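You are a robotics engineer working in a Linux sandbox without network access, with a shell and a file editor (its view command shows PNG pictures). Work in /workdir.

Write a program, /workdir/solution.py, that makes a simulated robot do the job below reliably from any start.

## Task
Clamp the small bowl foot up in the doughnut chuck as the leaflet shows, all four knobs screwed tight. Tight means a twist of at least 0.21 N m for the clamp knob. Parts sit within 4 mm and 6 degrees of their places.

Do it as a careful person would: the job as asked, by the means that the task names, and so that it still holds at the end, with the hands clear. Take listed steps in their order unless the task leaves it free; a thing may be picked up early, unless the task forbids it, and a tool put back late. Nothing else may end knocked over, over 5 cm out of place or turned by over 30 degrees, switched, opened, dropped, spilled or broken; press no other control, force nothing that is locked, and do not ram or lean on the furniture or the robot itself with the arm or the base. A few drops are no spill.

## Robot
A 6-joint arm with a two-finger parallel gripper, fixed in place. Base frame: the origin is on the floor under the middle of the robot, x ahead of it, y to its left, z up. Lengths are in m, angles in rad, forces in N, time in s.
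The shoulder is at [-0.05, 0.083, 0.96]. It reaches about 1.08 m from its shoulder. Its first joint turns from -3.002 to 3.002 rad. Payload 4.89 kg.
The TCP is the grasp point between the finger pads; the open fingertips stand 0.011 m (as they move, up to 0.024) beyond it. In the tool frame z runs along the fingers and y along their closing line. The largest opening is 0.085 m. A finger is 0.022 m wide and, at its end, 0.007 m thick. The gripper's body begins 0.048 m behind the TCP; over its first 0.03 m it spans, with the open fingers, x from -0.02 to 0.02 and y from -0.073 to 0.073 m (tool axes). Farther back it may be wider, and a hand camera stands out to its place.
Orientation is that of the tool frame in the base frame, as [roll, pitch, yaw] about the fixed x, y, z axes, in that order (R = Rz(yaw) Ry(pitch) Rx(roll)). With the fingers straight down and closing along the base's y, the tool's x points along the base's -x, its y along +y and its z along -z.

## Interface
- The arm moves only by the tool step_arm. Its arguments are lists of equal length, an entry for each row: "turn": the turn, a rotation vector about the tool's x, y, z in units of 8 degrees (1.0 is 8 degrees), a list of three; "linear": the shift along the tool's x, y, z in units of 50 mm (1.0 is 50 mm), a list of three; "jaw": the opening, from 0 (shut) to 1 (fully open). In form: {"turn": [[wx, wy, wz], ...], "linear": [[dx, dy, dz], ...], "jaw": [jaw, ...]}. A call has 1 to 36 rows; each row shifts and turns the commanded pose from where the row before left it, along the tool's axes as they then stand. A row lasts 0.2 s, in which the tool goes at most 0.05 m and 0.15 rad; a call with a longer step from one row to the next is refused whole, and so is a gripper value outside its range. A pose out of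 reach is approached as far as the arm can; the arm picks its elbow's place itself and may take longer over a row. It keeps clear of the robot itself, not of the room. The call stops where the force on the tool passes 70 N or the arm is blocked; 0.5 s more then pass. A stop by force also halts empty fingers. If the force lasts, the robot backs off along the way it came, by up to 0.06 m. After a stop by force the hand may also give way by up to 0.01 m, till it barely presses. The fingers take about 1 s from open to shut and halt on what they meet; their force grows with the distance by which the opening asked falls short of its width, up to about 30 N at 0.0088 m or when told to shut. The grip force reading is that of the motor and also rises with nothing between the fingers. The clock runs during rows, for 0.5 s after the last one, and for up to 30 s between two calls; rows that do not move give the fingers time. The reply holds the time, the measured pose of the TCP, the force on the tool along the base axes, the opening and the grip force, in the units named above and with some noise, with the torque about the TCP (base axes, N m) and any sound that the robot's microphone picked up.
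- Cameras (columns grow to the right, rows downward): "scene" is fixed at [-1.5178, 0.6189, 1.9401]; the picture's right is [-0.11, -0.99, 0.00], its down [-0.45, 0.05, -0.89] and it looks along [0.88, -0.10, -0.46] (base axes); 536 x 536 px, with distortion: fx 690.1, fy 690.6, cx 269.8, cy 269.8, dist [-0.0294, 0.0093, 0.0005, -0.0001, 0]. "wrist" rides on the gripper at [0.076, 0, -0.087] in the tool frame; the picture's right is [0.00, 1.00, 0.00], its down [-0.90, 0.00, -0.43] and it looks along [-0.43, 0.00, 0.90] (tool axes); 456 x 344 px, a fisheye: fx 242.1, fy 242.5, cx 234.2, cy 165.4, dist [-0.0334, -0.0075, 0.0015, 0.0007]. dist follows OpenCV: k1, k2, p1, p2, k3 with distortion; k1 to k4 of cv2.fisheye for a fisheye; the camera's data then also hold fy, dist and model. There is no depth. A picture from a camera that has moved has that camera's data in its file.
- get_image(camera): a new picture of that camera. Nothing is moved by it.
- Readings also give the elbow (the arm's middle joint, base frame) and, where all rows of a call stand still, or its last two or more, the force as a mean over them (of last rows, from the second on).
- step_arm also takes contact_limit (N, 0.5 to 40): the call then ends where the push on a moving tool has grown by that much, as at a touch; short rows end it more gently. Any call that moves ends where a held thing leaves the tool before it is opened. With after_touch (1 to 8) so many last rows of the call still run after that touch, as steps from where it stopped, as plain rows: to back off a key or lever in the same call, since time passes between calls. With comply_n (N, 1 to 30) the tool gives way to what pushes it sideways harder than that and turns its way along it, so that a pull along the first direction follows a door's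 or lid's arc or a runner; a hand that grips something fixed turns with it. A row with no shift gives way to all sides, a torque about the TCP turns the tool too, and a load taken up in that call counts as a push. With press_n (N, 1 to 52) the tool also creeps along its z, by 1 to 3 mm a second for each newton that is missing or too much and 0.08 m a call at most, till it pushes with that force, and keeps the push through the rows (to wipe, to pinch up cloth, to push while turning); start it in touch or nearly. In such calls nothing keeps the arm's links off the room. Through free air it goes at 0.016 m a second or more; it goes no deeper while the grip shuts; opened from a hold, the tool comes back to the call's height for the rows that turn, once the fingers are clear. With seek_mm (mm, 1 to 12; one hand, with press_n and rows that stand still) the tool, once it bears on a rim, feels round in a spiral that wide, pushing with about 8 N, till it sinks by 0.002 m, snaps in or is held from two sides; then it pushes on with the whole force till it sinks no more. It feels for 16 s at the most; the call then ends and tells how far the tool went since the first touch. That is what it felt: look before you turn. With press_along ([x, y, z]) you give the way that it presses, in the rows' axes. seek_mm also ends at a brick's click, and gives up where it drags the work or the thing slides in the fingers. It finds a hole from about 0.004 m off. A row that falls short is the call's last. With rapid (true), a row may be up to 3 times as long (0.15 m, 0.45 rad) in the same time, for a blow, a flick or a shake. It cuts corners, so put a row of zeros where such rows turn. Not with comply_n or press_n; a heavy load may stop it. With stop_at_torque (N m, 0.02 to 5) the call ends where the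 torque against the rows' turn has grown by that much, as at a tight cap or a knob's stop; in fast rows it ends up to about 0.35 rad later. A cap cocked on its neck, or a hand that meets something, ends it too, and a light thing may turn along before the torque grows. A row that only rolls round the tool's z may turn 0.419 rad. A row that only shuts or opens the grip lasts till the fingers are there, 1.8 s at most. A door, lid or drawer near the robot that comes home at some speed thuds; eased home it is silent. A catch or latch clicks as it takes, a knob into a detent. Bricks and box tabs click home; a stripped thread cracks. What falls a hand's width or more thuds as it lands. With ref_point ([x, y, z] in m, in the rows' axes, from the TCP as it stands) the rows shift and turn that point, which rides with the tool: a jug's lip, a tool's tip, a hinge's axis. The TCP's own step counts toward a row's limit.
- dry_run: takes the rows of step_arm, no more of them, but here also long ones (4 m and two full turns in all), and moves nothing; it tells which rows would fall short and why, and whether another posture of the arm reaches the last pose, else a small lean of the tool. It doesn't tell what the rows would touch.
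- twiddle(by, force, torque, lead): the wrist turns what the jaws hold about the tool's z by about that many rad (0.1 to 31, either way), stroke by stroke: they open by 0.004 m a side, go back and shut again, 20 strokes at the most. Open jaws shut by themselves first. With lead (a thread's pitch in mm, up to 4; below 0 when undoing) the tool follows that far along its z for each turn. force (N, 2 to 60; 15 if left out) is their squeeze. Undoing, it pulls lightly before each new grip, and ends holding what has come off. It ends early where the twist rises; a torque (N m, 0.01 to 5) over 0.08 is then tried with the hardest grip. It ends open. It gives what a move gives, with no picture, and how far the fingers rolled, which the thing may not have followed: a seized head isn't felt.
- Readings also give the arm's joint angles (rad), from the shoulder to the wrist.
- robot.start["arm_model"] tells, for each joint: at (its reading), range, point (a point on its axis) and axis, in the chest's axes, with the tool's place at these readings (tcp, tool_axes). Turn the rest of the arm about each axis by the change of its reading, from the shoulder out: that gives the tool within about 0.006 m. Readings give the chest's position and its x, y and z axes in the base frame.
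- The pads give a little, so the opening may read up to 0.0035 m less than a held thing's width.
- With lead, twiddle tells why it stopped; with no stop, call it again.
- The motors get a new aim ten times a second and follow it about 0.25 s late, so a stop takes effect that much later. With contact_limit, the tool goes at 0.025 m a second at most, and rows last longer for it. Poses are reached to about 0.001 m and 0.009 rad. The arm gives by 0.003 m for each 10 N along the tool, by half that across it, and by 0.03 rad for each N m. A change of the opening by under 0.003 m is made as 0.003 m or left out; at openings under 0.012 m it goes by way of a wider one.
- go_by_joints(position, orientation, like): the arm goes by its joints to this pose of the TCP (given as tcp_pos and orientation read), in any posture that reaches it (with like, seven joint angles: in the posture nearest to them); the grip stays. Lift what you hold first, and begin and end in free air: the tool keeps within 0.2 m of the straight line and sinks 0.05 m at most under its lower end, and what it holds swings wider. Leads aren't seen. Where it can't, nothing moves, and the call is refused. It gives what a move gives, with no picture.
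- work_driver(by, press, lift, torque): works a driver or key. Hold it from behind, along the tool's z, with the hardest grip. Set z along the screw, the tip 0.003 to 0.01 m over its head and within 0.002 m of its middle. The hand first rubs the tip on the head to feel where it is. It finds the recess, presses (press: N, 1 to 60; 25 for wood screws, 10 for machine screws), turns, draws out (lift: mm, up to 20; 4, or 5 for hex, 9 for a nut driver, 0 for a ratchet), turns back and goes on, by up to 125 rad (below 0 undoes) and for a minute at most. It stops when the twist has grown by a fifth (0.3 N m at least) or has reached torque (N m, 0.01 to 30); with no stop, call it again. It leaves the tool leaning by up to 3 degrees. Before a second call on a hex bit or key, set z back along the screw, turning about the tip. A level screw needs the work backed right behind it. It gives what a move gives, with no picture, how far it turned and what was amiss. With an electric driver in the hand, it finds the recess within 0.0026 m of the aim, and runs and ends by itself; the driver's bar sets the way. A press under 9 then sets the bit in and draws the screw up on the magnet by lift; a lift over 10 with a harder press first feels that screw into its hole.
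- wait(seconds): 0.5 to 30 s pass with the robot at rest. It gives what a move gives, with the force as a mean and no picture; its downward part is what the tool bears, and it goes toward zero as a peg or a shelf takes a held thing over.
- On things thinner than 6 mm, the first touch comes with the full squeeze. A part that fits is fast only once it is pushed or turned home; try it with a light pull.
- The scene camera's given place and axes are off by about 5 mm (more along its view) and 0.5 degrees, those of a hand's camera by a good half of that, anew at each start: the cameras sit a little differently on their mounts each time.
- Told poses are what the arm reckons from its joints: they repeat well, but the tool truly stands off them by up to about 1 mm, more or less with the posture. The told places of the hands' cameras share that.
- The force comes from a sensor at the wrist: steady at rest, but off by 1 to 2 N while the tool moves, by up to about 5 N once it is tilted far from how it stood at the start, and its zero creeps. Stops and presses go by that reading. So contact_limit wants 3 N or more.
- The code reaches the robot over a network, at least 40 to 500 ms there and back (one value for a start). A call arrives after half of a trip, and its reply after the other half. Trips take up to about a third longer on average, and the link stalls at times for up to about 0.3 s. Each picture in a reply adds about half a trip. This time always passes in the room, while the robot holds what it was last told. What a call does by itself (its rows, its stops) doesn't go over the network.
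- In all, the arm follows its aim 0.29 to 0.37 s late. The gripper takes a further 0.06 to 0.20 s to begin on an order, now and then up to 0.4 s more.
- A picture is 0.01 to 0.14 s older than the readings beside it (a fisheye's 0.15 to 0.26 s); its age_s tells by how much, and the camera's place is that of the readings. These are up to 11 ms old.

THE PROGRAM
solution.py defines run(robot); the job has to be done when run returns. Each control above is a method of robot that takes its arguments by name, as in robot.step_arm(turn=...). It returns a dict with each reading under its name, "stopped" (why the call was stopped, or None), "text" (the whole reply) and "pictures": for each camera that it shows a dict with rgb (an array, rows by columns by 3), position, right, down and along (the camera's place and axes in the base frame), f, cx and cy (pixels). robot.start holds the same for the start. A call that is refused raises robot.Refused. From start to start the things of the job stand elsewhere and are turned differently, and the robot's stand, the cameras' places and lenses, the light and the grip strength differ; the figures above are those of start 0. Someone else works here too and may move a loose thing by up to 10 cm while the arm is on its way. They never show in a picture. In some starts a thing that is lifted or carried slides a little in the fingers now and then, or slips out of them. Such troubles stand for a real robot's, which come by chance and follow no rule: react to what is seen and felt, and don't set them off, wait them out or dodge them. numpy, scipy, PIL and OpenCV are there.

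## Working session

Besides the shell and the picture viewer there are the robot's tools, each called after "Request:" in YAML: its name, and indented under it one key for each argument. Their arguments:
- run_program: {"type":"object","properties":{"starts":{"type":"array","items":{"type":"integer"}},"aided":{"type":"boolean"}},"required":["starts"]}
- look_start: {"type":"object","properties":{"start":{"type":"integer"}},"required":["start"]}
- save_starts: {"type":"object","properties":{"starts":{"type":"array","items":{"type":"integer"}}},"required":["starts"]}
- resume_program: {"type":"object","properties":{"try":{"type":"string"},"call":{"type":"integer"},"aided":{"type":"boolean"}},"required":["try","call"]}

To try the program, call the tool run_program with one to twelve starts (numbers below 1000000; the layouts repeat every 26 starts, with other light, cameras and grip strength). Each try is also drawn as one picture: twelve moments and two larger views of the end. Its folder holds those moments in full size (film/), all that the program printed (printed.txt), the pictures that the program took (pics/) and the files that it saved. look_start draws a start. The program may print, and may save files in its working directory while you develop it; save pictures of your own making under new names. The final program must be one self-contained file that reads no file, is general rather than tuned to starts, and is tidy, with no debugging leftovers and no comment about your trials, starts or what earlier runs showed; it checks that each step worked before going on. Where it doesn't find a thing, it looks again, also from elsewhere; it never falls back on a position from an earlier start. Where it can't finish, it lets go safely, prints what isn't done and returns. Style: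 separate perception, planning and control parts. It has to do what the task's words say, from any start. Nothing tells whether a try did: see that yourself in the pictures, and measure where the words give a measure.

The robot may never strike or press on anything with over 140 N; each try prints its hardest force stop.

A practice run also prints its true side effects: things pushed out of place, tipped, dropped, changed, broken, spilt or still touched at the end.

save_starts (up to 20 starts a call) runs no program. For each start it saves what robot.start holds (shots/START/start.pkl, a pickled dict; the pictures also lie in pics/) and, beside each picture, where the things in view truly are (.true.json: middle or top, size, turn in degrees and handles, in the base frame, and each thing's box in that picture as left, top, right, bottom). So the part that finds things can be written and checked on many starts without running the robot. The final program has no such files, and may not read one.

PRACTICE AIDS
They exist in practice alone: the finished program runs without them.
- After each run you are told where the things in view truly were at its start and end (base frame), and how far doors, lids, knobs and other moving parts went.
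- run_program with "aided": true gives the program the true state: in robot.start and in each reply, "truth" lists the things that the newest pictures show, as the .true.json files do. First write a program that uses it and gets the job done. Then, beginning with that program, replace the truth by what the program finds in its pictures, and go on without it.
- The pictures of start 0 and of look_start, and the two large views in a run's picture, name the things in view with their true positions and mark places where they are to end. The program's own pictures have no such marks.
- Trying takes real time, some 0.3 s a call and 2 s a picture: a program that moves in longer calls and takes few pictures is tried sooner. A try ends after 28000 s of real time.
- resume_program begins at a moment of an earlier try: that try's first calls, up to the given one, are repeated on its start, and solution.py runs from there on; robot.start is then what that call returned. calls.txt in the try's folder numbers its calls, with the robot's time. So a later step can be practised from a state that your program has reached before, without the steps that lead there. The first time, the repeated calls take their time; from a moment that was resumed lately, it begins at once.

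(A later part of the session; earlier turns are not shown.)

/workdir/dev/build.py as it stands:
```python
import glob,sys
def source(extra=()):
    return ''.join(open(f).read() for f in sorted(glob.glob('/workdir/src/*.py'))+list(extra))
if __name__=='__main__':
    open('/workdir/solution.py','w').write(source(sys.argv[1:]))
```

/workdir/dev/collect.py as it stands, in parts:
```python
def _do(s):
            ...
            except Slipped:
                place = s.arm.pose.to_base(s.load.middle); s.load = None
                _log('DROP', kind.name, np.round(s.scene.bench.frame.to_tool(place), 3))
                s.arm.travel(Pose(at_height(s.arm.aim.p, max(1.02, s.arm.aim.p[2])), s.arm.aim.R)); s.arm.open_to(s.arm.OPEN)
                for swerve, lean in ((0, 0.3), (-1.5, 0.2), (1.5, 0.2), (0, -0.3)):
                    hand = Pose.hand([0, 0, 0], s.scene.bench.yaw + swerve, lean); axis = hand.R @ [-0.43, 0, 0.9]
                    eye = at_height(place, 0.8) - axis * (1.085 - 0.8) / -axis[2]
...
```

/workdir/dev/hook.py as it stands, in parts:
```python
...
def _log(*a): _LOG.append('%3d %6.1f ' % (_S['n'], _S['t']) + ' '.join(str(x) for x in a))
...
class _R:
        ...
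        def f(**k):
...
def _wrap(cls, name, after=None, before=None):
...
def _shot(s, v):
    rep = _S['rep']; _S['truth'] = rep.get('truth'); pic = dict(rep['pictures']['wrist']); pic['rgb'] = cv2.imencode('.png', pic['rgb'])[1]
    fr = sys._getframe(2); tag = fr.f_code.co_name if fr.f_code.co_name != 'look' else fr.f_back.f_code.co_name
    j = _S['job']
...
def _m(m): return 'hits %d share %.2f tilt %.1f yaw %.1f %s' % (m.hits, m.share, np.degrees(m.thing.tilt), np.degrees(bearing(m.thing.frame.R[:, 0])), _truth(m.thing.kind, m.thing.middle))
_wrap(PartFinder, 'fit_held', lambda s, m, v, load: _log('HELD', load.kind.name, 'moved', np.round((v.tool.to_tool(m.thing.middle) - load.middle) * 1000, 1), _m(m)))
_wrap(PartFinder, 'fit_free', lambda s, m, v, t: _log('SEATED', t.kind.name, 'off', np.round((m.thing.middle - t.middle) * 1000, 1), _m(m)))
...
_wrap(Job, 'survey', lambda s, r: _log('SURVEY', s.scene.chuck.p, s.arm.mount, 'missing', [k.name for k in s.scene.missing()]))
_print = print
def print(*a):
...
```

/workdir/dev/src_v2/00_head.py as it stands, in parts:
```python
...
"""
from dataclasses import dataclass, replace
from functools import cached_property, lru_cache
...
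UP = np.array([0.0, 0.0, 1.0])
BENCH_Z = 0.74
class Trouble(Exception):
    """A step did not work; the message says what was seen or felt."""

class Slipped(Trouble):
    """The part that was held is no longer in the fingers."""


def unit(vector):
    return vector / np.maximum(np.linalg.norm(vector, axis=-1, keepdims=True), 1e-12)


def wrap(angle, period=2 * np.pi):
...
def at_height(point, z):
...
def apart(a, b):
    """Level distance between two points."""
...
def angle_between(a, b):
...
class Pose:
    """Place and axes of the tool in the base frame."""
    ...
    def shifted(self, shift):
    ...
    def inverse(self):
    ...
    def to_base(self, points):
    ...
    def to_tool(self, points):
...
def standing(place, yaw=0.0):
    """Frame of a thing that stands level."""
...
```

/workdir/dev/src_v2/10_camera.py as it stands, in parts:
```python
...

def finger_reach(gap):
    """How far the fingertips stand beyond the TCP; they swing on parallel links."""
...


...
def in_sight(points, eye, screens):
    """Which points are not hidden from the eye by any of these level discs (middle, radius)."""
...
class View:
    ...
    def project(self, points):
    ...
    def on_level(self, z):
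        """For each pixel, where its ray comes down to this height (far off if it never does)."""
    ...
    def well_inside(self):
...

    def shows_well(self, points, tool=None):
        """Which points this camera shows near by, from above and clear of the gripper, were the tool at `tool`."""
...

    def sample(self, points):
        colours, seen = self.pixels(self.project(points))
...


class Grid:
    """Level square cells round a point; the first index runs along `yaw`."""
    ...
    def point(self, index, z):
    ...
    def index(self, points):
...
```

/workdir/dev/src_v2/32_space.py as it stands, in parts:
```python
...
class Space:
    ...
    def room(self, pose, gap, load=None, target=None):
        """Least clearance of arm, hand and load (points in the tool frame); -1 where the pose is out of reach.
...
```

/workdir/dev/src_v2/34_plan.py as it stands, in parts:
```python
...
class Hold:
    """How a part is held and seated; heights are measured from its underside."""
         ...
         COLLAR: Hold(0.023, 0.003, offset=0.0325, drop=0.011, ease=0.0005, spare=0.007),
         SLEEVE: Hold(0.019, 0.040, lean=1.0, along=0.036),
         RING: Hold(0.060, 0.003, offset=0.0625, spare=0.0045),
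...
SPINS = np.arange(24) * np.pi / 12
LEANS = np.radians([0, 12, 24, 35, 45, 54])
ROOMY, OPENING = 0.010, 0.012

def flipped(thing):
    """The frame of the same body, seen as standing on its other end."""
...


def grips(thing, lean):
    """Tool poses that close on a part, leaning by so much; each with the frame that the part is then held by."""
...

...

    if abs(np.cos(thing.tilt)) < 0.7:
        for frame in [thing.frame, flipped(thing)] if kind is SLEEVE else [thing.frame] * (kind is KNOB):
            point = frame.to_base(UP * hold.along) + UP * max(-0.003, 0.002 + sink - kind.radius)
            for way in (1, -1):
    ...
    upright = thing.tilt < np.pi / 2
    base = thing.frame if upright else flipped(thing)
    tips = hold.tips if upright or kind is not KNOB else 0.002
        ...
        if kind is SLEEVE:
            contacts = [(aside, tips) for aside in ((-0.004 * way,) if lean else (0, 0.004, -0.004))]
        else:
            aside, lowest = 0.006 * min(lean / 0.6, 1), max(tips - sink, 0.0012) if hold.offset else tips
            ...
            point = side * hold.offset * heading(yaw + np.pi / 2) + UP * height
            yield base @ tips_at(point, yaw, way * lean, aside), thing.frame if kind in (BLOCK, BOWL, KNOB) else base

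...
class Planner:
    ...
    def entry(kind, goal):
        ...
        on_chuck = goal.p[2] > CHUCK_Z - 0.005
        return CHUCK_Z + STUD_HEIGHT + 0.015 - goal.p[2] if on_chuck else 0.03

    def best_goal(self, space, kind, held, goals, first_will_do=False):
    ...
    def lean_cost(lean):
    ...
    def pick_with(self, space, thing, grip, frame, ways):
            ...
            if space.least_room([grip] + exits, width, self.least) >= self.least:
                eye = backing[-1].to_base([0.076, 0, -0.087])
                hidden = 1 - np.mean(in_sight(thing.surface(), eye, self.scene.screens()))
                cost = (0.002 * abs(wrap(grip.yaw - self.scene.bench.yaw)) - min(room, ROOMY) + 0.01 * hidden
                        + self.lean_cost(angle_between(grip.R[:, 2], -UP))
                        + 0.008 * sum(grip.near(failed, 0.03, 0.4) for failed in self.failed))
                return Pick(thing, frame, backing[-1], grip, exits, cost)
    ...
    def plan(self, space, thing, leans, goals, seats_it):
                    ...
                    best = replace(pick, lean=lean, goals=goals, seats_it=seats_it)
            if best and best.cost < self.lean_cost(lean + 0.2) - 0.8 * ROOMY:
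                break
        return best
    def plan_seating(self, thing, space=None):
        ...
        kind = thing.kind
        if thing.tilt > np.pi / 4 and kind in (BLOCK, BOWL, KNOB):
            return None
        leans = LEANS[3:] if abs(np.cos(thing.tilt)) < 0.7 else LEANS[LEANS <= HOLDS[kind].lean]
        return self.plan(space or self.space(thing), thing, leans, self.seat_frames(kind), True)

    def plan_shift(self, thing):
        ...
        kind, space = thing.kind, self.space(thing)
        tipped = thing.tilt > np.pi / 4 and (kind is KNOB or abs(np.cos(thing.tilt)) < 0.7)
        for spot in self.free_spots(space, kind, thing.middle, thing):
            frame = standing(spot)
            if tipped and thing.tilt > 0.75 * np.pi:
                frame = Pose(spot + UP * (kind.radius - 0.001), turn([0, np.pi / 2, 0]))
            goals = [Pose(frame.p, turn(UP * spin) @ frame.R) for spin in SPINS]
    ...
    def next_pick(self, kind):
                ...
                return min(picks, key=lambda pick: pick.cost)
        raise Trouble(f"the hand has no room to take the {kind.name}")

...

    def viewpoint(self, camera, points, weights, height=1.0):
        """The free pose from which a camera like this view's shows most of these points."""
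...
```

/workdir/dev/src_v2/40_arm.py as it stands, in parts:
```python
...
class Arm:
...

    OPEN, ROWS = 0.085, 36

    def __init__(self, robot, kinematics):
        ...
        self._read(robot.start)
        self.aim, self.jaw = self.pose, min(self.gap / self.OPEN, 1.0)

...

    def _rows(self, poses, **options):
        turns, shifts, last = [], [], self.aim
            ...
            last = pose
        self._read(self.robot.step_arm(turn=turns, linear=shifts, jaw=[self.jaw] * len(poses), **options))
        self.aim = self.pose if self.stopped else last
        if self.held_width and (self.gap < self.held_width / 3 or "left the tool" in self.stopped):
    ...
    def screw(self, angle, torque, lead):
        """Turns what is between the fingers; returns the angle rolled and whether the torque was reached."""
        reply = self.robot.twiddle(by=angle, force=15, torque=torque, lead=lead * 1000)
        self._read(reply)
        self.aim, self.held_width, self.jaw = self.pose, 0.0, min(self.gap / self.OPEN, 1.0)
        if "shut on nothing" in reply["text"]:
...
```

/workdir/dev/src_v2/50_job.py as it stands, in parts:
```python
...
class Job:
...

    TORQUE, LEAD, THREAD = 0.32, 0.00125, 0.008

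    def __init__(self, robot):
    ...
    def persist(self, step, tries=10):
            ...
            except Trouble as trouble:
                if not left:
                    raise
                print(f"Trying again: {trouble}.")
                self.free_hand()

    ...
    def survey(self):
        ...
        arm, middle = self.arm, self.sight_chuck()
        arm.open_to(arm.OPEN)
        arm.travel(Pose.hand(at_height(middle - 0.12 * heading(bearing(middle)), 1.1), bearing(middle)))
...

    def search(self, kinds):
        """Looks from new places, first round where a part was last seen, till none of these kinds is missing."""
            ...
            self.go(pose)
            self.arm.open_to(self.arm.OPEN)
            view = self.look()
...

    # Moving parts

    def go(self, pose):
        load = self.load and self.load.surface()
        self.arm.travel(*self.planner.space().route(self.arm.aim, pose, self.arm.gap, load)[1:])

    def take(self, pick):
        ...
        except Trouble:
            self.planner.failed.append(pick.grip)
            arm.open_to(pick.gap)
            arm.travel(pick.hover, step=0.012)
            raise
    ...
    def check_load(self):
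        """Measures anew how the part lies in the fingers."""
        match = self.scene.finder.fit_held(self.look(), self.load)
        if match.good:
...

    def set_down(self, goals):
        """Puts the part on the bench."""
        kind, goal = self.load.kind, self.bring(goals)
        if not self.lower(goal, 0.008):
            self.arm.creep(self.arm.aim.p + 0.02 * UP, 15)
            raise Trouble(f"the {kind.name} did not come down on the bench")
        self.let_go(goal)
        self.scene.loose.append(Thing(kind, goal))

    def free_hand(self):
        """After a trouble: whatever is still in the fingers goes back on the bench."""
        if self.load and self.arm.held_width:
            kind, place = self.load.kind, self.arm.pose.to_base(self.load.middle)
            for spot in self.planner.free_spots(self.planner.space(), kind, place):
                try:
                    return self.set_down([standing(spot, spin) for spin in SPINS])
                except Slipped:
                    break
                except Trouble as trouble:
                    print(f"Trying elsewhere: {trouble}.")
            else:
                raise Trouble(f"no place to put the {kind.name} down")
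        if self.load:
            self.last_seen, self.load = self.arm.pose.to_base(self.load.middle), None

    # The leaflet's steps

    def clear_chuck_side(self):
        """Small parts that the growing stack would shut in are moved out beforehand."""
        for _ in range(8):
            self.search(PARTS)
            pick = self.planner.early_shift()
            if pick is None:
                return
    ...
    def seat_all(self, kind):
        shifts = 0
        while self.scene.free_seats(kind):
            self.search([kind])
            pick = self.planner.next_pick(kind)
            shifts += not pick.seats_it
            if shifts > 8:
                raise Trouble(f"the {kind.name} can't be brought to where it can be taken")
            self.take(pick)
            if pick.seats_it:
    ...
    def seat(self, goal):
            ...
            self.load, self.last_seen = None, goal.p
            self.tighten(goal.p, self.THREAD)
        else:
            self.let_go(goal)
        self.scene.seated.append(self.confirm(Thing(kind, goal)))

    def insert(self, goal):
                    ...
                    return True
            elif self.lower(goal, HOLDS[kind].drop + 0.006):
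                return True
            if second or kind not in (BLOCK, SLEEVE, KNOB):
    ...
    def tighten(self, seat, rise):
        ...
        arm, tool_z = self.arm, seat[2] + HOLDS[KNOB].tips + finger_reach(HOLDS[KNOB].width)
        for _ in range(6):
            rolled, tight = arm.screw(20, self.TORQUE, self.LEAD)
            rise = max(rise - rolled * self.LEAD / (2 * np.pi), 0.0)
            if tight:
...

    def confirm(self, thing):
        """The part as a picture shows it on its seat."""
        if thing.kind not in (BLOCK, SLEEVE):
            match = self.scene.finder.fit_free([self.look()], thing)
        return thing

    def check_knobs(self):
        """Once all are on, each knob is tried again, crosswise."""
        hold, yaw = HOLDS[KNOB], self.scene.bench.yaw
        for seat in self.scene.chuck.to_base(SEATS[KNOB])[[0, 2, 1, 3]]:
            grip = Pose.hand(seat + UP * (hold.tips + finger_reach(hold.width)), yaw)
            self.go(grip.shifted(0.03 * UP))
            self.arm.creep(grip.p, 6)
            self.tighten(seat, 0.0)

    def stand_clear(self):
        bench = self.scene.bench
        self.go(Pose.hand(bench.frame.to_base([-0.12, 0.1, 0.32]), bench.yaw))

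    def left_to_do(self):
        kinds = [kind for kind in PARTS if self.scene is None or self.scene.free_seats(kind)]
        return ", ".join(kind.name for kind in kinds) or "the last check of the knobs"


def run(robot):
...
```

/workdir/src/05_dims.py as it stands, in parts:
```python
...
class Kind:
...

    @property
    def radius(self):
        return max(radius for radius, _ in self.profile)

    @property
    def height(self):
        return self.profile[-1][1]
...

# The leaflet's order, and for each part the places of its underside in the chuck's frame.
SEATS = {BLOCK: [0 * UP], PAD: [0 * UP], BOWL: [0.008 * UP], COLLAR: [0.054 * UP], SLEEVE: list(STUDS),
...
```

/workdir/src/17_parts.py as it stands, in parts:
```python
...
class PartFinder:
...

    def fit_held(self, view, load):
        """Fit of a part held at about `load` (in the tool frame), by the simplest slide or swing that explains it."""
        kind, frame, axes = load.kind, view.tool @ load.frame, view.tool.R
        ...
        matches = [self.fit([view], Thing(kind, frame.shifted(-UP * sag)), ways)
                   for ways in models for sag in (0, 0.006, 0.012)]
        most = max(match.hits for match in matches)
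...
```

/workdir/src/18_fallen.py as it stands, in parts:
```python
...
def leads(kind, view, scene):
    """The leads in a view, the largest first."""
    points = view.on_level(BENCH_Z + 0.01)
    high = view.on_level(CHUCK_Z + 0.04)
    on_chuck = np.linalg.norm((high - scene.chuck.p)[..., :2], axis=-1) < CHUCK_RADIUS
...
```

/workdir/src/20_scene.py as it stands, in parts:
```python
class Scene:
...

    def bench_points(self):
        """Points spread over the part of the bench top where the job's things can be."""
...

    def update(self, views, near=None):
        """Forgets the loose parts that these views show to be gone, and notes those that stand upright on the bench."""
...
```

```bash
cd /workdir && export OMP_NUM_THREADS=1 OPENBLAS_NUM_THREADS=1 && python3 - <<'E'
def sub(p,*pairs):
    s=open(p).read()
    for a,b in zip(pairs[::2],pairs[1::2]):
        if isinstance(a,tuple):
            i=s.index(a[0]); j=s.index(a[1],i) if a[1] else len(s); s=s[:i]+b+s[j:]
        else:
            assert s.count(a)==1,(p,a,s.count(a)); s=s.replace(a,b)
    open(p,'w').write(s)
open('dev/sub.py','w').write('''def sub(p,*pairs):
    s=open(p).read()
    for a,b in zip(pairs[::2],pairs[1::2]):
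        if isinstance(a,tuple):
            i=s.index(a[0]); j=s.index(a[1],i) if a[1] else len(s); s=s[:i]+b+s[j:]
        else:
            assert s.count(a)==1,(p,a,s.count(a)); s=s.replace(a,b)
    open(p,'w').write(s)
''')
sub('src/00_head.py','''class Slipped(Trouble):
    """The part that was held is no longer in the fingers."""
''','''class Slipped(Trouble):
    """The part that was held is no longer in the fingers."""


class Hopeless(Trouble):
    """Trying again would not help."""
''')
sub('src/10_camera.py',
'''def finger_reach(gap):''','''CAMERA, CAMERA_AXIS, OPEN = np.array([0.076, 0.0, -0.087]), np.array([-0.43, 0.0, 0.9]), 0.085


def finger_reach(gap):''',
('    def shows_well','    def sample'),'''    def shows(self, points, tool=None):
        """From 0 to 1, how well this camera would show points were the tool at `tool`: best near by and from above."""
        motion = self.tool @ (tool or self.tool).inverse()
        eye = motion.to_tool(self.place)
        spots = np.clip(self.project(motion.to_base(points)), 0, np.array(self.usable.shape[::-1]) - 1).astype(int)
        distance = np.linalg.norm(eye - points, axis=-1)
        seen = self.well_inside[spots[:, 1], spots[:, 0]] & (distance < 0.42) & in_sight(points, eye, self.screens)
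        return seen * np.interp((eye[2] - points[:, 2]) / distance, (0.3, 0.72), (0, 1))

''')
sub('src/18_fallen.py',
('    high = view.on_level','    area ='),'''    on_chuck = ~in_sight(points, view.place, view.screens)
    points[on_chuck] = view.on_level(CHUCK_Z + 0.04)[on_chuck]
''',
'''"""The leads in a view, the largest first."""''','''"""The leads in a view, the largest first."""''')
sub('src/20_scene.py',
('    def bench_points','    def update'),'''    def resting_places(self, kind):
        """Points spread over where the top of a part can be: on the bench round the job's things, and on the chuck."""
        points = Grid(self.bench.frame.to_base([0.03, 0.15, 0]), 0.25, 0.6, 0.02, self.bench.yaw).points(BENCH_Z)
        out = np.linalg.norm((points - self.chuck.p)[..., :2], axis=-1)
        return np.concatenate([points[self.open_top(points) & (out > 0.07)] + UP * min(kind.height, 0.02),
                               points[out < CHUCK_RADIUS] + UP * (CHUCK_Z + STUD_HEIGHT - BENCH_Z)])

''')
sub('src/34_plan.py',
'SLEEVE: Hold(0.019, 0.040, lean=1.0, along=0.036)','SLEEVE: Hold(0.019, 0.028, lean=1.0, along=0.036)',
'LEANS = np.radians([0, 12, 24, 35, 45, 54])','LEANS = np.radians([0, 12, 24, 35, 45, 54, 64])',
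('def flipped(thing)','def grips'),'''def slack(kind):
    """How far a part can slide down in the fingers and still be held."""
    return kind.height - HOLDS[kind].tips


''',
'''    if abs(np.cos(thing.tilt)) < 0.7:
        for frame in [thing.frame, flipped(thing)] if kind is SLEEVE else [thing.frame] * (kind is KNOB):
''','''    if thing.on_its_side:
        for frame in [thing.frame] + [thing.flipped().frame] * (kind is SLEEVE):
''',
'base = thing.frame if upright else flipped(thing)','base = thing.frame if upright else thing.flipped().frame',
'''            contacts = [(aside, tips) for aside in ((-0.004 * way,) if lean else (0, 0.004, -0.004))]
''','''            contacts = product((-0.004 * way,) if lean else (0, 0.004, -0.004), (tips, tips + 0.012))
''',
'''thing.frame if kind in (BLOCK, BOWL, KNOB) else base''','''base if kind in SYMMETRIC else thing.frame''',
'''        return CHUCK_Z + STUD_HEIGHT + 0.015 - goal.p[2] if on_chuck else 0.03
''','''        return slack(kind) + 0.009 + (CHUCK_Z + STUD_HEIGHT - goal.p[2] if on_chuck else 0.01)
''',
'''                eye = backing[-1].to_base([0.076, 0, -0.087])
                hidden = 1 - np.mean(in_sight(thing.surface(), eye, self.scene.screens()))
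''','''                hidden = 1 - np.mean(in_sight(thing.surface(), backing[-1].to_base(CAMERA), self.scene.screens()))
''',
'''                        + self.lean_cost(angle_between(grip.R[:, 2], -UP))
''','''                        + self.lean_cost(angle_between(grip.R[:, 2], -UP)) + 0.2 * (grip.p[2] - thing.middle[2])
''',
'''            if best and best.cost < self.lean_cost(lean + 0.2) - 0.8 * ROOMY:
''','''            if best and best.cost < self.lean_cost(lean + 0.2) - 0.2 * ROOMY:
''',
'''        if thing.tilt > np.pi / 4 and kind in (BLOCK, BOWL, KNOB):
            return None
        leans = LEANS[3:] if abs(np.cos(thing.tilt)) < 0.7 else LEANS[LEANS <= HOLDS[kind].lean]
''','''        if thing.tilt > np.pi / 4 and kind not in SYMMETRIC:
            return None
        leans = LEANS[3:] if thing.on_its_side else LEANS[LEANS <= HOLDS[kind].lean]
''',
'''        tipped = thing.tilt > np.pi / 4 and (kind is KNOB or abs(np.cos(thing.tilt)) < 0.7)
''','''        tipped = thing.on_its_side or (kind is KNOB and thing.tilt > np.pi / 4)
''',
'''            if tipped and thing.tilt > 0.75 * np.pi:
''','''            if tipped and not thing.on_its_side:
''',
'''        raise Trouble(f"the hand has no room to take the {kind.name}")''','''        raise Trouble(f"the hand has no room to take the {kind.name}")''',
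('    def viewpoint',None),'''    def viewpoints(self, kind, point, distance):
        """Free poses from which the camera looks straight at a point, high enough to pass over a lost part."""
        space, poses = self.space(), []
        for swerve, lean in product((0, 0.75, -0.75, 1.5, -1.5, 2.2, -2.2), (-0.25, 0.05, 0.3, 0.65)):
            hand = Pose.hand(point, self.scene.bench.yaw + swerve, lean)
            pose = hand.shifted(-hand.R @ (CAMERA + distance * CAMERA_AXIS))
            if (pose.p[2] > BENCH_Z + 0.08 + 1.5 * kind.radius and space.room(pose, OPEN) > 0.02
                    and in_sight(point[None], pose.to_base(CAMERA), self.scene.screens())[0]):
                poses.append(pose)
        return poses

    def best_view(self, kind, camera, points, weights):
        """A pose that shows the weightiest point that can be seen at all, and as much as may be of the others."""
        def gain(pose):
            return weights @ camera.shows(points, pose) * (1 - 0.04 * abs(wrap(pose.yaw - self.scene.bench.yaw)))

        for focus in np.argsort(-weights)[:200]:
            poses = self.viewpoints(kind, points[focus], 0.3)
            if poses:
                return max(poses, key=gain)
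            weights[focus] = 0
        raise Trouble("no place to look from")

    def views_round(self, lead):
        """Three poses that show a lead from sides as different as may be, and from above if they can."""
        poses, eyes = self.viewpoints(lead.kind, lead.point, 0.2 + 1.2 * lead.kind.radius), [lead.view.place]
        for _ in range(min(3, len(poses))):
            places = np.array([pose.to_base(CAMERA) for pose in poses])
            best = np.argmax(np.linalg.norm(places[:, None] - eyes, axis=-1).min(1) + 1.5 * places[:, 2])
            eyes.append(places[best])
            yield poses.pop(best)
''')
sub('src/05_dims.py','''    @property
    def stands_on_bench''','''    @property
    def on_its_side(self):
        return self.kind in (SLEEVE, KNOB) and abs(np.cos(self.tilt)) < 0.7

    @property
    def stands_on_bench''')
sub('src/17_parts.py','for ways in models for sag in (0, 0.006, 0.012)]','for ways in models for sag in np.arange(0, slack + 0.001, 0.006)]',
'def fit_held(self, view, load):','def fit_held(self, view, load, slack):',
'''"""Fit of a part held at about `load` (in the tool frame), by the simplest slide or swing that explains it."""''',
'''"""Fit of a part that was held at `load` (in the tool frame) and may have slid down by `slack`.

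        The simplest slide or swing that explains the picture is taken.
        """''')
sub('src/40_arm.py','    OPEN, ROWS = 0.085, 36\n','    ROWS = 36\n',
'''        self._read(self.robot.step_arm(turn=turns, linear=shifts, jaw=[self.jaw] * len(poses), **options))
''','''        self._call(self.robot.step_arm, turn=turns, linear=shifts, jaw=[self.jaw] * len(poses), **options)
''',
'''    def _rows(self''','''    def _call(self, control, **arguments):
        try:
            reply = control(**arguments)
        except self.robot.Refused as refusal:
            raise Trouble(f"a move was refused ({refusal})") from refusal
        self._read(reply)
        return reply

    def _rows(self''',
'''        reply = self.robot.twiddle(by=angle, force=15, torque=torque, lead=lead * 1000)
        self._read(reply)
''','''        reply = self._call(self.robot.twiddle, by=angle, force=15, torque=torque, lead=lead * 1000)
''')
s=open('src/40_arm.py').read().replace('self.OPEN','OPEN'); open('src/40_arm.py','w').write(s)
s=open('src/50_job.py').read().replace('self.arm.OPEN','OPEN').replace('arm.OPEN','OPEN').replace('self.THREAD','THREAD').replace('self.LEAD','LEAD'); open('src/50_job.py','w').write(s)
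sub('src/50_job.py','    TORQUE, LEAD, THREAD = 0.32, 0.00125, 0.008\n','    TORQUE = 0.32\n',
'''                if not left:
                    raise
                print(f"Trying again: {trouble}.")
''','''                if not left or isinstance(trouble, Hopeless):
                    raise
                print(f"Trying again: {trouble}.")
''',
('    def search(self','    # Moving parts'),'''    def look_from(self, pose):
        self.go(pose)
        self.arm.open_to(OPEN)
        return self.look()

    def search(self, kind):
        """Looks from new places, first round where a part was last seen, till none of this kind is missing."""
        scene, followed = self.scene, []
        points = scene.resting_places(kind)
        near = scene.chuck.p if self.last_seen is None else self.last_seen
        unseen = 0.1 + np.exp(-np.sum((points - near)[:, :2] ** 2, 1) / 0.15 ** 2)
        for count in range(24):
            if kind not in scene.missing():
                break
            view = self.look_from(self.planner.best_view(kind, self.camera, points, unseen))
            unseen *= 0.9 * 0.05 ** view.shows(points)
            scene.update([view])
            fresh = [lead for lead in leads(kind, view, scene)
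                     if sum(lead.passes(point) < 0.02 for point in followed) <= count // 8]
            for lead in sorted(fresh[:4], key=lambda lead: apart(lead.point, near))[:2]:
                if kind in scene.missing():
                    followed.append(lead.point)
                    scene.examine(lead, [view] + [self.look_from(pose) for pose in self.planner.views_round(lead)])
            if count == 5:
                scene.fallen = None
        scene.fallen = None

''',
'''        load = self.load and self.load.surface()
''','''        load = None
        if self.load:
            sunk = self.load.surface() - slack(self.load.kind) * UP @ pose.R
            load = np.concatenate([self.load.surface(), sunk])
''',
'''            self.planner.failed.append(pick.grip)
''','''            self.planner.failed.append(pick.grip)
            self.scene.fallen = kind if arm.gap > 0.004 else None
''',
'''fit_held(self.look(), self.load)''','''fit_held(self.look(), self.load, slack(self.load.kind))''',
('    def set_down','    # The leaflet'),'''    def set_down(self, goals):
        """Puts the part on the bench; unless it came down upright and where expected, it has to be looked for."""
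        kind, goal = self.load.kind, self.bring(goals)
        self.arm.feel(-UP * (self.height_over(goal) + 0.04))
        thing, as_expected = Thing(kind, goal), abs(self.height_over(goal)) < 0.004
        self.let_go(goal)
        if as_expected and thing.stands_on_bench:
            self.scene.loose.append(thing)
        else:
            self.scene.fallen = kind

    def free_hand(self):
        """After a trouble: whatever is still in the fingers goes back on the bench."""
        if self.load and self.arm.held_width:
            kind, place = self.load.kind, self.arm.pose.to_base(self.load.middle)
            for spot in self.planner.free_spots(self.planner.space(), kind, place):
                try:
                    return self.set_down([standing(spot, spin) for spin in SPINS])
                except Trouble as trouble:
                    print(f"While putting the {kind.name} down: {trouble}.")
                    if not self.arm.held_width:
                        break
            else:
                raise Hopeless(f"no place to put the {kind.name} down")
        if self.load:
            self.scene.fallen = self.load.kind
            self.last_seen, self.load = self.arm.pose.to_base(self.load.middle), None

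''',
'''        for _ in range(8):
            self.search(PARTS)
''','''        for _ in range(8):
            for kind in self.scene.missing():
                self.search(kind)
''',
'''        while self.scene.free_seats(kind):
            self.search([kind])
            pick = self.planner.next_pick(kind)
            shifts += not pick.seats_it
            if shifts > 8:
                raise Trouble(f"the {kind.name} can't be brought to where it can be taken")
''','''        while True:
            self.search(kind)
            if not self.scene.free_seats(kind):
                return
            if not self.scene.loose_of(kind):
                raise Hopeless(f"a {kind.name} is nowhere to be seen")
            pick = self.planner.next_pick(kind)
            shifts += not pick.seats_it
            if shifts > 8:
                raise Hopeless(f"the {kind.name} can't be brought to where it can be taken")
''',
'''        self.scene.seated.append(self.confirm(Thing(kind, goal)))
''','''        self.confirm(Thing(kind, goal))
''',
'''            elif self.lower(goal, HOLDS[kind].drop + 0.006):
''','''            elif self.lower(goal, HOLDS[kind].drop + 0.006 + slack(kind) * (kind is SLEEVE)):
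''',
'''        for _ in range(6):
            rolled, tight = arm.screw(20, self.TORQUE, LEAD)
''','''        for angle in (3, 20, 20, 20, 20, 20):
            rolled, tight = arm.screw(angle, self.TORQUE, LEAD)
''',
('    def confirm','    def stand_clear'),'''    def confirm(self, thing):
        """Takes a part for seated once a picture shows it on its seat."""
        match = self.scene.finder.fit_free([self.look()], thing)
        if thing.kind not in (BLOCK, SLEEVE) and not (match.good and self.scene.is_on_seat(match.thing)):
            self.scene.fallen = thing.kind
            raise Trouble(f"the {thing.kind.name} is not seen to sit on its seat")
        self.scene.seated.append(thing)

    def check_knobs(self):
        """Once all are on, each knob is tried again, crosswise."""
        scene, hold = self.scene, HOLDS[KNOB]
        self.seat_all(KNOB)
        for seat in scene.chuck.to_base(SEATS[KNOB])[[0, 2, 1, 3]]:
            knob = min(scene.seated, key=lambda thing: np.linalg.norm(thing.frame.p - seat))
            grip = Pose.hand(at_height(seat, knob.frame.p[2] + hold.tips + finger_reach(hold.width)), scene.bench.yaw)
            self.go(grip.shifted(0.03 * UP))
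            self.arm.open_to(hold.width + hold.spare)
            scene.seated.remove(knob)
            self.last_seen = seat
            self.arm.creep(grip.p, 6)
            self.tighten(seat, knob.frame.p[2] - seat[2])
            self.confirm(Thing(KNOB, standing(seat)))

''',
('    def left_to_do',None),'''    def give_up(self):
        """Puts down what is held, where it is if nowhere else, and takes the hand away."""
        try:
            self.free_hand()
        except Trouble:
            self.arm.feel(-UP * (self.arm.pose.p[2] - BENCH_Z))
            self.load = None
            self.arm.open_to(self.arm.gap + OPENING)
        if self.scene:
            self.stand_clear()

    def left_to_do(self):
        kinds = [kind for kind in PARTS if self.scene is None or self.scene.free_seats(kind)]
        return ", ".join(kind.name for kind in kinds) or "the last check of the knobs"


def run(robot):
    job = Job(robot)
    try:
        job.do()
        print("Done: the bowl is clamped and all four knobs are tight.")
    except Trouble as trouble:
        print(f"Stopped: {trouble}. Not done: {job.left_to_do()}.")
        with suppress(Trouble):
            job.give_up()
''')
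sub('src/00_head.py','from dataclasses','from contextlib import suppress\nfrom dataclasses')
sub('dev/hook.py',"lambda s, m, v, load: _log('HELD'","lambda s, m, v, load, sl: _log('HELD'",
"_print = print","""_wrap(Scene, 'examine', before=lambda s, l, v: _log('LEAD', l.kind.name, np.round(s.bench.frame.to_tool(l.point), 3), len(v)))
_wrap(Traces, 'part', lambda s, m: _log('TRACES', m and _m(m), m and np.round(s.scene.bench.frame.to_tool(m.thing.middle), 3), m and 'fill %.2f' % s.fill(m.thing.middle, m.thing.frame.R[:, 2])))
_print = print""",
"tag = fr.f_code.co_name if fr.f_code.co_name != 'look' else fr.f_back.f_code.co_name","tag = [f.f_code.co_name for f in (fr, fr.f_back, fr.f_back.f_back) if f.f_code.co_name not in ('look', 'look_from')][0]")
E
(python3 dev/p1.py 0 1 2 3 4 5 6 7 8 9 10 11 12 > /tmp/a.txt 2>&1 & python3 dev/p1.py 13 14 15 16 17 18 19 20 21 22 23 24 25 > /tmp/b.txt 2>&1; wait; cat /tmp/a.txt /tmp/b.txt)
```

```text
0 16s early knob>0 early knob>12/s20 bowl0/s20 sleeve12 sleeve24/s20
1 14s early knob>0 sleeve12 sleeve24
2 16s bowl0/s20 ring0/s40
3 12s sleeve24 sleeve24 ring0/s20
4 17s early knob>12 sleeve35
5 15s early knob>0 sleeve35
6 22s early knob>12 sleeve12
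7 10s early knob>0 block0/s20 sleeve12 sleeve12 sleeve12 ring0/s40
8 15s block12/s20 sleeve12 sleeve12 ring0/s40
9 17s block24 sleeve12 ring0/s20
10 25s early knob>0 pad>35! bowl12 sleeve12 sleeve24 sleeve12
11 16s early knob>24/s20 sleeve12 ring0/s20
12 18s block12 bowl0/s20 sleeve12
13 20s block12 sleeve12 ring0/s20
14 13s sleeve12 sleeve24
15 18s block>35 sleeve12 sleeve12 sleeve24 ring0/s20
16 13s early knob>12/s20 early knob>0 block24 sleeve12 sleeve12
17 18s block>35 pad>12 sleeve12 sleeve24 sleeve24
18 19s sleeve12 sleeve12/s20! ring0/s40
19 16s early knob>12 sleeve12 sleeve12 ring0/s40
20 13s early knob>12 sleeve12 sleeve24
21 18s early knob>0 bowl12 sleeve12 sleeve12
22 18s early knob>12
23 15s early knob>0 sleeve12
24 14s early knob>0 sleeve12 sleeve12 sleeve24 ring0/s40
25 17s block>35 sleeve12 sleeve12 ring0/s40
```

```bash
cd /workdir && python3 dev/build.py dev/hook.py && python3 -m pyflakes solution.py 2>/dev/null | head
```

```text
(no output)
```

Request:
run_program:
  starts: [88,93,95,96]
  aided: true

```text
start 88: the program ran to its end; ended at 1596 s after 354 calls; force stops 0; side effects: none; picture: runs/025_start88/film.png
truly, at the start (base frame, m): centring block middle [0.566, -0.676, 0.76], turned -132.0 degrees; rim pad middle [1.069, -0.253, 0.744], turned 145.0 degrees; small tenoned bowl middle [0.415, -0.617, 0.77], turned -113.0 degrees; cork collar middle [0.975, -0.107, 0.744], turned -161.0 degrees; clamp ring middle [0.838, -0.335, 0.746], turned -37.0 degrees; stop sleeve middle [0.519, -0.557, 0.771], turned 38.0 degrees; stop sleeve middle [0.64, -0.622, 0.771], turned -93.0 degrees; stop sleeve middle [0.523, -0.763, 0.771], turned -68.0 degrees; stop sleeve middle [0.448, -0.743, 0.771], turned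 -36.0 degrees; clamp knob middle [0.496, -0.469, 0.749], turned 122.0 degrees; clamp knob middle [0.728, -0.226, 0.749], turned -13.0 degrees; clamp knob middle [0.674, -0.372, 0.749], turned -132.0 degrees; clamp knob middle [0.886, -0.174, 0.749], turned -162.0 degrees
truly, at the end (base frame, m): rim pad middle [0.658, -0.515, 0.8], turned -52.0 degrees; small tenoned bowl middle [0.66, -0.515, 0.834], turned -118.0 degrees; cork collar middle [0.659, -0.516, 0.854], turned -161.0 degrees; clamp ring middle [0.658, -0.515, 0.864], turned -45.0 degrees; stop sleeve middle [0.58, -0.514, 0.827], turned 37.0 degrees; stop sleeve middle [0.738, -0.516, 0.827], turned -19.0 degrees; stop sleeve middle [0.659, -0.436, 0.827], turned -8.0 degrees; clamp knob middle [0.58, -0.515, 0.88], turned 45.0 degrees; clamp knob middle [0.659, -0.436, 0.88], turned -55.0 degrees; clamp knob middle [0.738, -0.515, 0.88], turned -159.0 degrees; clamp knob middle [0.659, -0.594, 0.88], turned 111.0 degrees; doughnut chuck leaflet middle [0.837, -0.623, 0.887], turned -134.0 degrees
[33] Trying again: the part left the fingers.
[188] Trying again: no clear way for the arm.
[354] Done: the bowl is clamped and all four knobs are tight.
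calls 354 pics 74 cpu 57

start 93: the program ran to its end; ended at 1545 s after 330 calls; force stops 0; side effects: none; picture: runs/025_start93/film.png
truly, at the start (base frame, m): centring block middle [0.985, 0.443, 0.76], turned -106.0 degrees; rim pad middle [0.374, 0.89, 0.744], turned -63.0 degrees; small tenoned bowl middle [0.607, 0.368, 0.77], turned 95.0 degrees; cork collar middle [0.234, 0.782, 0.744], turned 130.0 degrees; clamp ring middle [0.553, 0.669, 0.746], turned 134.0 degrees; stop sleeve middle [0.921, 0.286, 0.771], turned -57.0 degrees; stop sleeve middle [0.756, 0.388, 0.771], turned 129.0 degrees; stop sleeve middle [0.761, 0.183, 0.771], turned 93.0 degrees; stop sleeve middle [0.846, 0.242, 0.771], turned -118.0 degrees; clamp knob middle [0.466, 0.524, 0.749], turned -167.0 degrees; clamp knob middle [0.501, 0.471, 0.749], turned -23.0 degrees; clamp knob middle [0.437, 0.756, 0.749], turned 8.0 degrees; clamp knob middle [0.358, 0.677, 0.749], turned 96.0 degrees
truly, at the end (base frame, m): rim pad middle [0.656, 0.517, 0.8], turned -46.0 degrees; small tenoned bowl middle [0.656, 0.519, 0.834], turned 95.0 degrees; cork collar middle [0.656, 0.518, 0.854], turned 129.0 degrees; clamp ring middle [0.656, 0.518, 0.864], turned 135.0 degrees; stop sleeve middle [0.656, 0.438, 0.827], turned 2.0 degrees; stop sleeve middle [0.655, 0.597, 0.827], turned 159.0 degrees; stop sleeve middle [0.576, 0.518, 0.827], turned 123.0 degrees; clamp knob middle [0.656, 0.439, 0.88], turned 110.0 degrees; clamp knob middle [0.656, 0.597, 0.88], turned -107.0 degrees; clamp knob middle [0.577, 0.518, 0.88], turned -16.0 degrees; clamp knob middle [0.735, 0.518, 0.88], turned 58.0 degrees; doughnut chuck leaflet middle [0.764, 0.696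, 0.887], turned -45.0 degrees
[52] Trying again: the part left the fingers.
[146] Trying again: the part left the fingers.
[330] Done: the bowl is clamped and all four knobs are tight.
calls 330 pics 71 cpu 43

start 95: the program ran to its end; ended at 1476 s after 353 calls; force stops 0; side effects: none; picture: runs/025_start95/film.png
truly, at the start (base frame, m): centring block middle [0.991, 0.425, 0.76], turned -178.0 degrees; rim pad middle [0.484, 0.875, 0.744], turned 148.0 degrees; small tenoned bowl middle [0.805, 0.332, 0.77], turned 159.0 degrees; cork collar middle [0.31, 0.829, 0.744], turned -23.0 degrees; clamp ring middle [0.547, 0.66, 0.746], turned -46.0 degrees; stop sleeve middle [0.977, 0.303, 0.771], turned -141.0 degrees; stop sleeve middle [0.613, 0.38, 0.771], turned -44.0 degrees; stop sleeve middle [0.885, 0.159, 0.771], turned 52.0 degrees; stop sleeve middle [0.891, 0.247, 0.771], turned -49.0 degrees; clamp knob middle [0.428, 0.74, 0.749], turned -80.0 degrees; clamp knob middle [0.347, 0.582, 0.749], turned 59.0 degrees; clamp knob middle [0.356, 0.743, 0.749], turned -138.0 degrees; clamp knob middle [0.424, 0.576, 0.749], turned -175.0 degrees
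truly, at the end (base frame, m): rim pad middle [0.692, 0.482, 0.8], turned -164.0 degrees; small tenoned bowl middle [0.692, 0.482, 0.834], turned 163.0 degrees; cork collar middle [0.692, 0.482, 0.854], turned -22.0 degrees; clamp ring middle [0.692, 0.482, 0.864], turned -45.0 degrees; stop sleeve middle [0.613, 0.482, 0.827], turned -95.0 degrees; stop sleeve middle [0.692, 0.561, 0.827], turned -14.0 degrees; stop sleeve middle [0.692, 0.404, 0.827], turned -3.0 degrees; clamp knob middle [0.692, 0.561, 0.88], turned -102.0 degrees; clamp knob middle [0.613, 0.482, 0.88], turned -15.0 degrees; clamp knob middle [0.692, 0.403, 0.88], turned 142.0 degrees; clamp knob middle [0.771, 0.482, 0.88], turned 162.0 degrees; doughnut chuck leaflet middle [0.799, 0.661, 0.887], turned -45.0 degrees
[36] Trying again: the part left the fingers.
[191] Trying again: the part left the fingers.
[353] Done: the bowl is clamped and all four knobs are tight.
calls 353 pics 76 cpu 47

start 96: the program ran to its end; ended at 382 s after 130 calls; force stops 0; side effects: none; picture: runs/025_start96/film.png
truly, at the start (base frame, m): centring block middle [0.779, 0.291, 0.76], turned -135.0 degrees; rim pad middle [0.419, 0.771, 0.744], turned 35.0 degrees; small tenoned bowl middle [0.613, 0.217, 0.77], turned 47.0 degrees; cork collar middle [0.286, 0.682, 0.744], turned -89.0 degrees; clamp ring middle [0.549, 0.505, 0.746], turned -135.0 degrees; stop sleeve middle [0.898, 0.251, 0.771], turned 96.0 degrees; stop sleeve middle [0.844, 0.114, 0.771], turned 13.0 degrees; stop sleeve middle [0.915, 0.363, 0.771], turned 106.0 degrees; stop sleeve middle [0.857, 0.186, 0.771], turned 120.0 degrees; clamp knob middle [0.516, 0.337, 0.749], turned -166.0 degrees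; clamp knob middle [0.412, 0.403, 0.749], turned 31.0 degrees; clamp knob middle [0.395, 0.597, 0.749], turned -148.0 degrees; clamp knob middle [0.337, 0.556, 0.749], turned -156.0 degrees
truly, at the end (base frame, m): rim pad middle [0.656, 0.377, 0.8], turned 34.0 degrees; small tenoned bowl middle [0.657, 0.376, 0.834], turned 47.0 degrees; cork collar middle [0.656, 0.377, 0.854], turned -90.0 degrees; clamp ring middle [0.549, 0.505, 0.746], turned -135.0 degrees; stop sleeve middle [0.656, 0.297, 0.827], turned 110.0 degrees; stop sleeve middle [0.578, 0.376, 0.827], turned 28.0 degrees; stop sleeve middle [0.915, 0.363, 0.771], turned 106.0 degrees; stop sleeve middle [0.735, 0.376, 0.827], turned 105.0 degrees; clamp knob middle [0.516, 0.337, 0.749], turned -166.0 degrees; clamp knob middle [0.412, 0.403, 0.749], turned 31.0 degrees; clamp knob middle [0.395, 0.597, 0.749], turned -148.0 degrees; clamp knob middle [0.337, 0.556, 0.749], turned -156.0 degrees; doughnut chuck leaflet middle [0.764, 0.555, 0.887], turned -45.0 degrees
[129] Trying again: the hand has no room to take the stop sleeve.
[129] Trying again: the hand has no room to take the stop sleeve.
[129] Trying again: the hand has no room to take the stop sleeve.
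[129] Trying again: the hand has no room to take the stop sleeve.
[129] Trying again: the hand has no room to take the stop sleeve.
[129] Trying again: the hand has no room to take the stop sleeve.
[129] Trying again: the hand has no room to take the stop sleeve.
[129] Trying again: the hand has no room to take the stop sleeve.
[129] Trying again: the hand has no room to take the stop sleeve.
[129] Stopped: the hand has no room to take the stop sleeve. Not done: stop sleeve, clamp ring, clamp knob.
calls 130 pics 35 cpu 95
```

```bash
cd /workdir; cat > dev/lg.sh <<'E'
#!/bin/bash
# lg.sh RUN from to  : log lines by call number
awk -v a=$2 -v b=$3 '$1>=a && $1<=b' runs/$1*/log.txt | cut -c1-${4:-150}
E
chmod +x dev/lg.sh; for s in 88 93 95 96; do echo == $s; grep -E "PRINT|LEAD|TRACES|seek|search" runs/025_start$s/log.txt | cut -c1-150 | uniq | head -24;  done; grep -h "SEATED" runs/025_*/log.txt | grep -E "block|sleeve|collar" | cut -c12-130 | sort
```

```text
== 88
 33   83.5 PRINT Trying again: the part left the fingers.
 36   91.0 LOOK 10 search
 39  102.9 LOOK 11 search
 41  108.0 LOOK 12 search
 44  118.1 LOOK 13 search
 44  118.1 LEAD centring block [ 0.045 -0.171  0.01 ] 4
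 44  118.1 TRACES hits 263 share 1.00 tilt 0.0 yaw -0.2 fit-true [1.3 1.  0. ] tilt 0 yaw -131.0 [ 0.045 -0.171  0.02 ] fill 1.00
156  429.1    step 2 {'press_n': 8, 'seek_mm': 4} [ 0.6518 -0.4292  0.8499] gap 0.0188 F [-0.8  0.   1.6]  M [0.04, -0.07, 0.03] ints allow a turn abo
175  488.4    step 2 {'press_n': 8, 'seek_mm': 4} [ 0.6499 -0.6044  0.8509] gap 0.0188 F [-6.2  1.5  2.3]  M [0.19, 0.08, 0.2] joints allow a turn abo
188  524.5 PRINT Trying again: no clear way for the arm.
354 1595.5 PRINT Done: the bowl is clamped and all four knobs are tight.
== 93
 16   40.9 LOOK 7 search
 52  139.7 PRINT Trying again: the part left the fingers.
 55  145.8 LOOK 15 search
 57  155.4 LOOK 16 search
 57  155.4 LEAD rim pad [0.059 0.469 0.01 ] 2
 57  155.4 TRACES hits 206 share 1.00 tilt 0.0 yaw -2.4 fit-true [-0.2 -1.   0. ] tilt 0 yaw -63.0 [0.068 0.469 0.004] fill 0.67
146  408.8 PRINT Trying again: the part left the fingers.
149  416.4 LOOK 38 search
330 1545.2 PRINT Done: the bowl is clamped and all four knobs are tight.
== 95
 36   82.2 PRINT Trying again: the part left the fingers.
 39   92.3 LOOK 11 search
 41  100.5 LOOK 12 search
 43  106.0 LOOK 13 search
 46  115.5 LOOK 14 search
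 46  115.5 LEAD centring block [-0.117 -0.242  0.01 ] 4
 46  115.5 TRACES hits 254 share 1.00 tilt 0.0 yaw 0.5 fit-true [0.3 0.5 0. ] tilt 0 yaw 157.0 [-0.117 -0.242  0.02 ] fill 1.00
191  448.8 PRINT Trying again: the part left the fingers.
194  456.4 LOOK 47 search
353 1476.1 PRINT Done: the bowl is clamped and all four knobs are tight.
== 96
129  348.0 PRINT Trying again: the hand has no room to take the stop sleeve.
129  348.0 PRINT Stopped: the hand has no room to take the stop sleeve. Not done: stop sleeve, clamp ring, clamp knob.
SEATED centring block off [ 0.1  0.1 -0.9] hits 45 share 0.73 tilt 0.0 yaw 0.1 fit-true [ 0.7  1.3 -1. ] tilt 0 yaw 152
SEATED centring block off [ 0.7  0.1 -1.1] hits 60 share 0.98 tilt 0.0 yaw -0.0 fit-true [ 0.4 -1.5 -1. ] tilt 0 yaw -7
SEATED centring block off [ 0.7  0.3 -1. ] hits 55 share 0.86 tilt 0.0 yaw -0.0 fit-true [-1.   0.7 -1.1] tilt 0 yaw -1
SEATED centring block off [-0.1 -0.2 -1. ] hits 54 share 0.92 tilt 0.0 yaw 0.0 fit-true [ 2.   0.8 -1. ] tilt 0 yaw -12
SEATED cork collar off [-0.1 -1.  -0.6] hits 65 share 0.81 tilt 1.6 yaw 0.0 fit-true [ 1.   1.1 -0.6] tilt 0 yaw -161.0
SEATED cork collar off [-0.2 -0.  -0.9] hits 59 share 0.77 tilt 2.2 yaw 0.0 fit-true [-0.7  1.1 -0.9] tilt 0 yaw -22.0
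SEATED cork collar off [-0.5  0.9 -1.1] hits 62 share 0.78 tilt 2.8 yaw -0.0 fit-true [-1.1  0.2 -1.1] tilt 0 yaw -90.0
SEATED cork collar off [-0.6  0.8 -0.8] hits 61 share 0.78 tilt 1.8 yaw -0.0 fit-true [-0.8 -0.7 -0.8] tilt 0 yaw 129.0
SEATED stop sleeve off [ 0.6  0.3 -0.2] hits 46 share 0.72 tilt 0.0 yaw 135.0 fit-true [ 0.7  1.3 -0.2] tilt 0 yaw 98.0
SEATED stop sleeve off [-0.2  2.3 -6.6] hits 32 share 0.50 tilt 0.0 yaw 30.0 fit-true [ 0.6  0.8 -6.6] tilt 0 yaw 159.0
SEATED stop sleeve off [-0.3 -0.7 -0. ] hits 39 share 0.61 tilt 0.0 yaw 15.0 fit-true [0.8 1.4 0. ] tilt 0 yaw -19.0
SEATED stop sleeve off [-0.4 -0.2  1. ] hits 33 share 0.52 tilt 0.0 yaw 15.0 fit-true [-1.   0.2  0.9] tilt 0 yaw 110.0
SEATED stop sleeve off [-0.5 -0.9  1.2] hits 22 share 0.34 tilt 0.0 yaw 45.1 fit-true [-0.9  0.1  1.2] tilt 0 yaw -95.0
SEATED stop sleeve off [-0.5 -1.5  3.4] hits 24 share 0.38 tilt 0.0 yaw 30.1 fit-true [-1.  -0.4  3.4] tilt 0 yaw -14.0
SEATED stop sleeve off [-0.6  1.   1.2] hits 35 share 0.55 tilt 0.0 yaw 0.0 fit-true [0.5 1.  1.3] tilt 0 yaw 37.0
SEATED stop sleeve off [-0.8 -1.5  3.6] hits 33 share 0.52 tilt 0.0 yaw 15.0 fit-true [-2.4 -1.1  3.6] tilt 0 yaw 28.0
SEATED stop sleeve off [-1.  -0.   1.2] hits 31 share 0.48 tilt 0.0 yaw 60.0 fit-true [0.  1.  1.3] tilt 0 yaw -8.0
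SEATED stop sleeve off [-1.3 -0.6  4. ] hits 35 share 0.55 tilt 0.0 yaw -14.9 fit-true [-1.7  0.6  4. ] tilt 0 yaw 37.0
SEATED stop sleeve off [-1.7 -1.2  3.9] hits 35 share 0.55 tilt 0.0 yaw -15.0 fit-true [-2.3 -0.9  3.8] tilt 0 yaw 105.
SEATED stop sleeve off [-1.7 -1.6  3. ] hits 21 share 0.33 tilt 0.0 yaw 30.0 fit-true [-0.9 -3.1  3.1] tilt 0 yaw 123.0
SEATED stop sleeve off [-2.3 -3.5  4.7] hits 31 share 0.48 tilt 0.0 yaw 60.0 fit-true [-2.6 -4.   4.8] tilt 0 yaw 2.0
SEATED stop sleeve off [-2.5 -0.4  4.4] hits 38 share 0.59 tilt 0.0 yaw 45.0 fit-true [-2.7 -1.9  4.5] tilt 0 yaw -66.0
SEATED stop sleeve off [-2.5 -2.6  6.8] hits 31 share 0.48 tilt 0.0 yaw 45.1 fit-true [-2.8 -2.5  6.8] tilt 0 yaw -3.0
```

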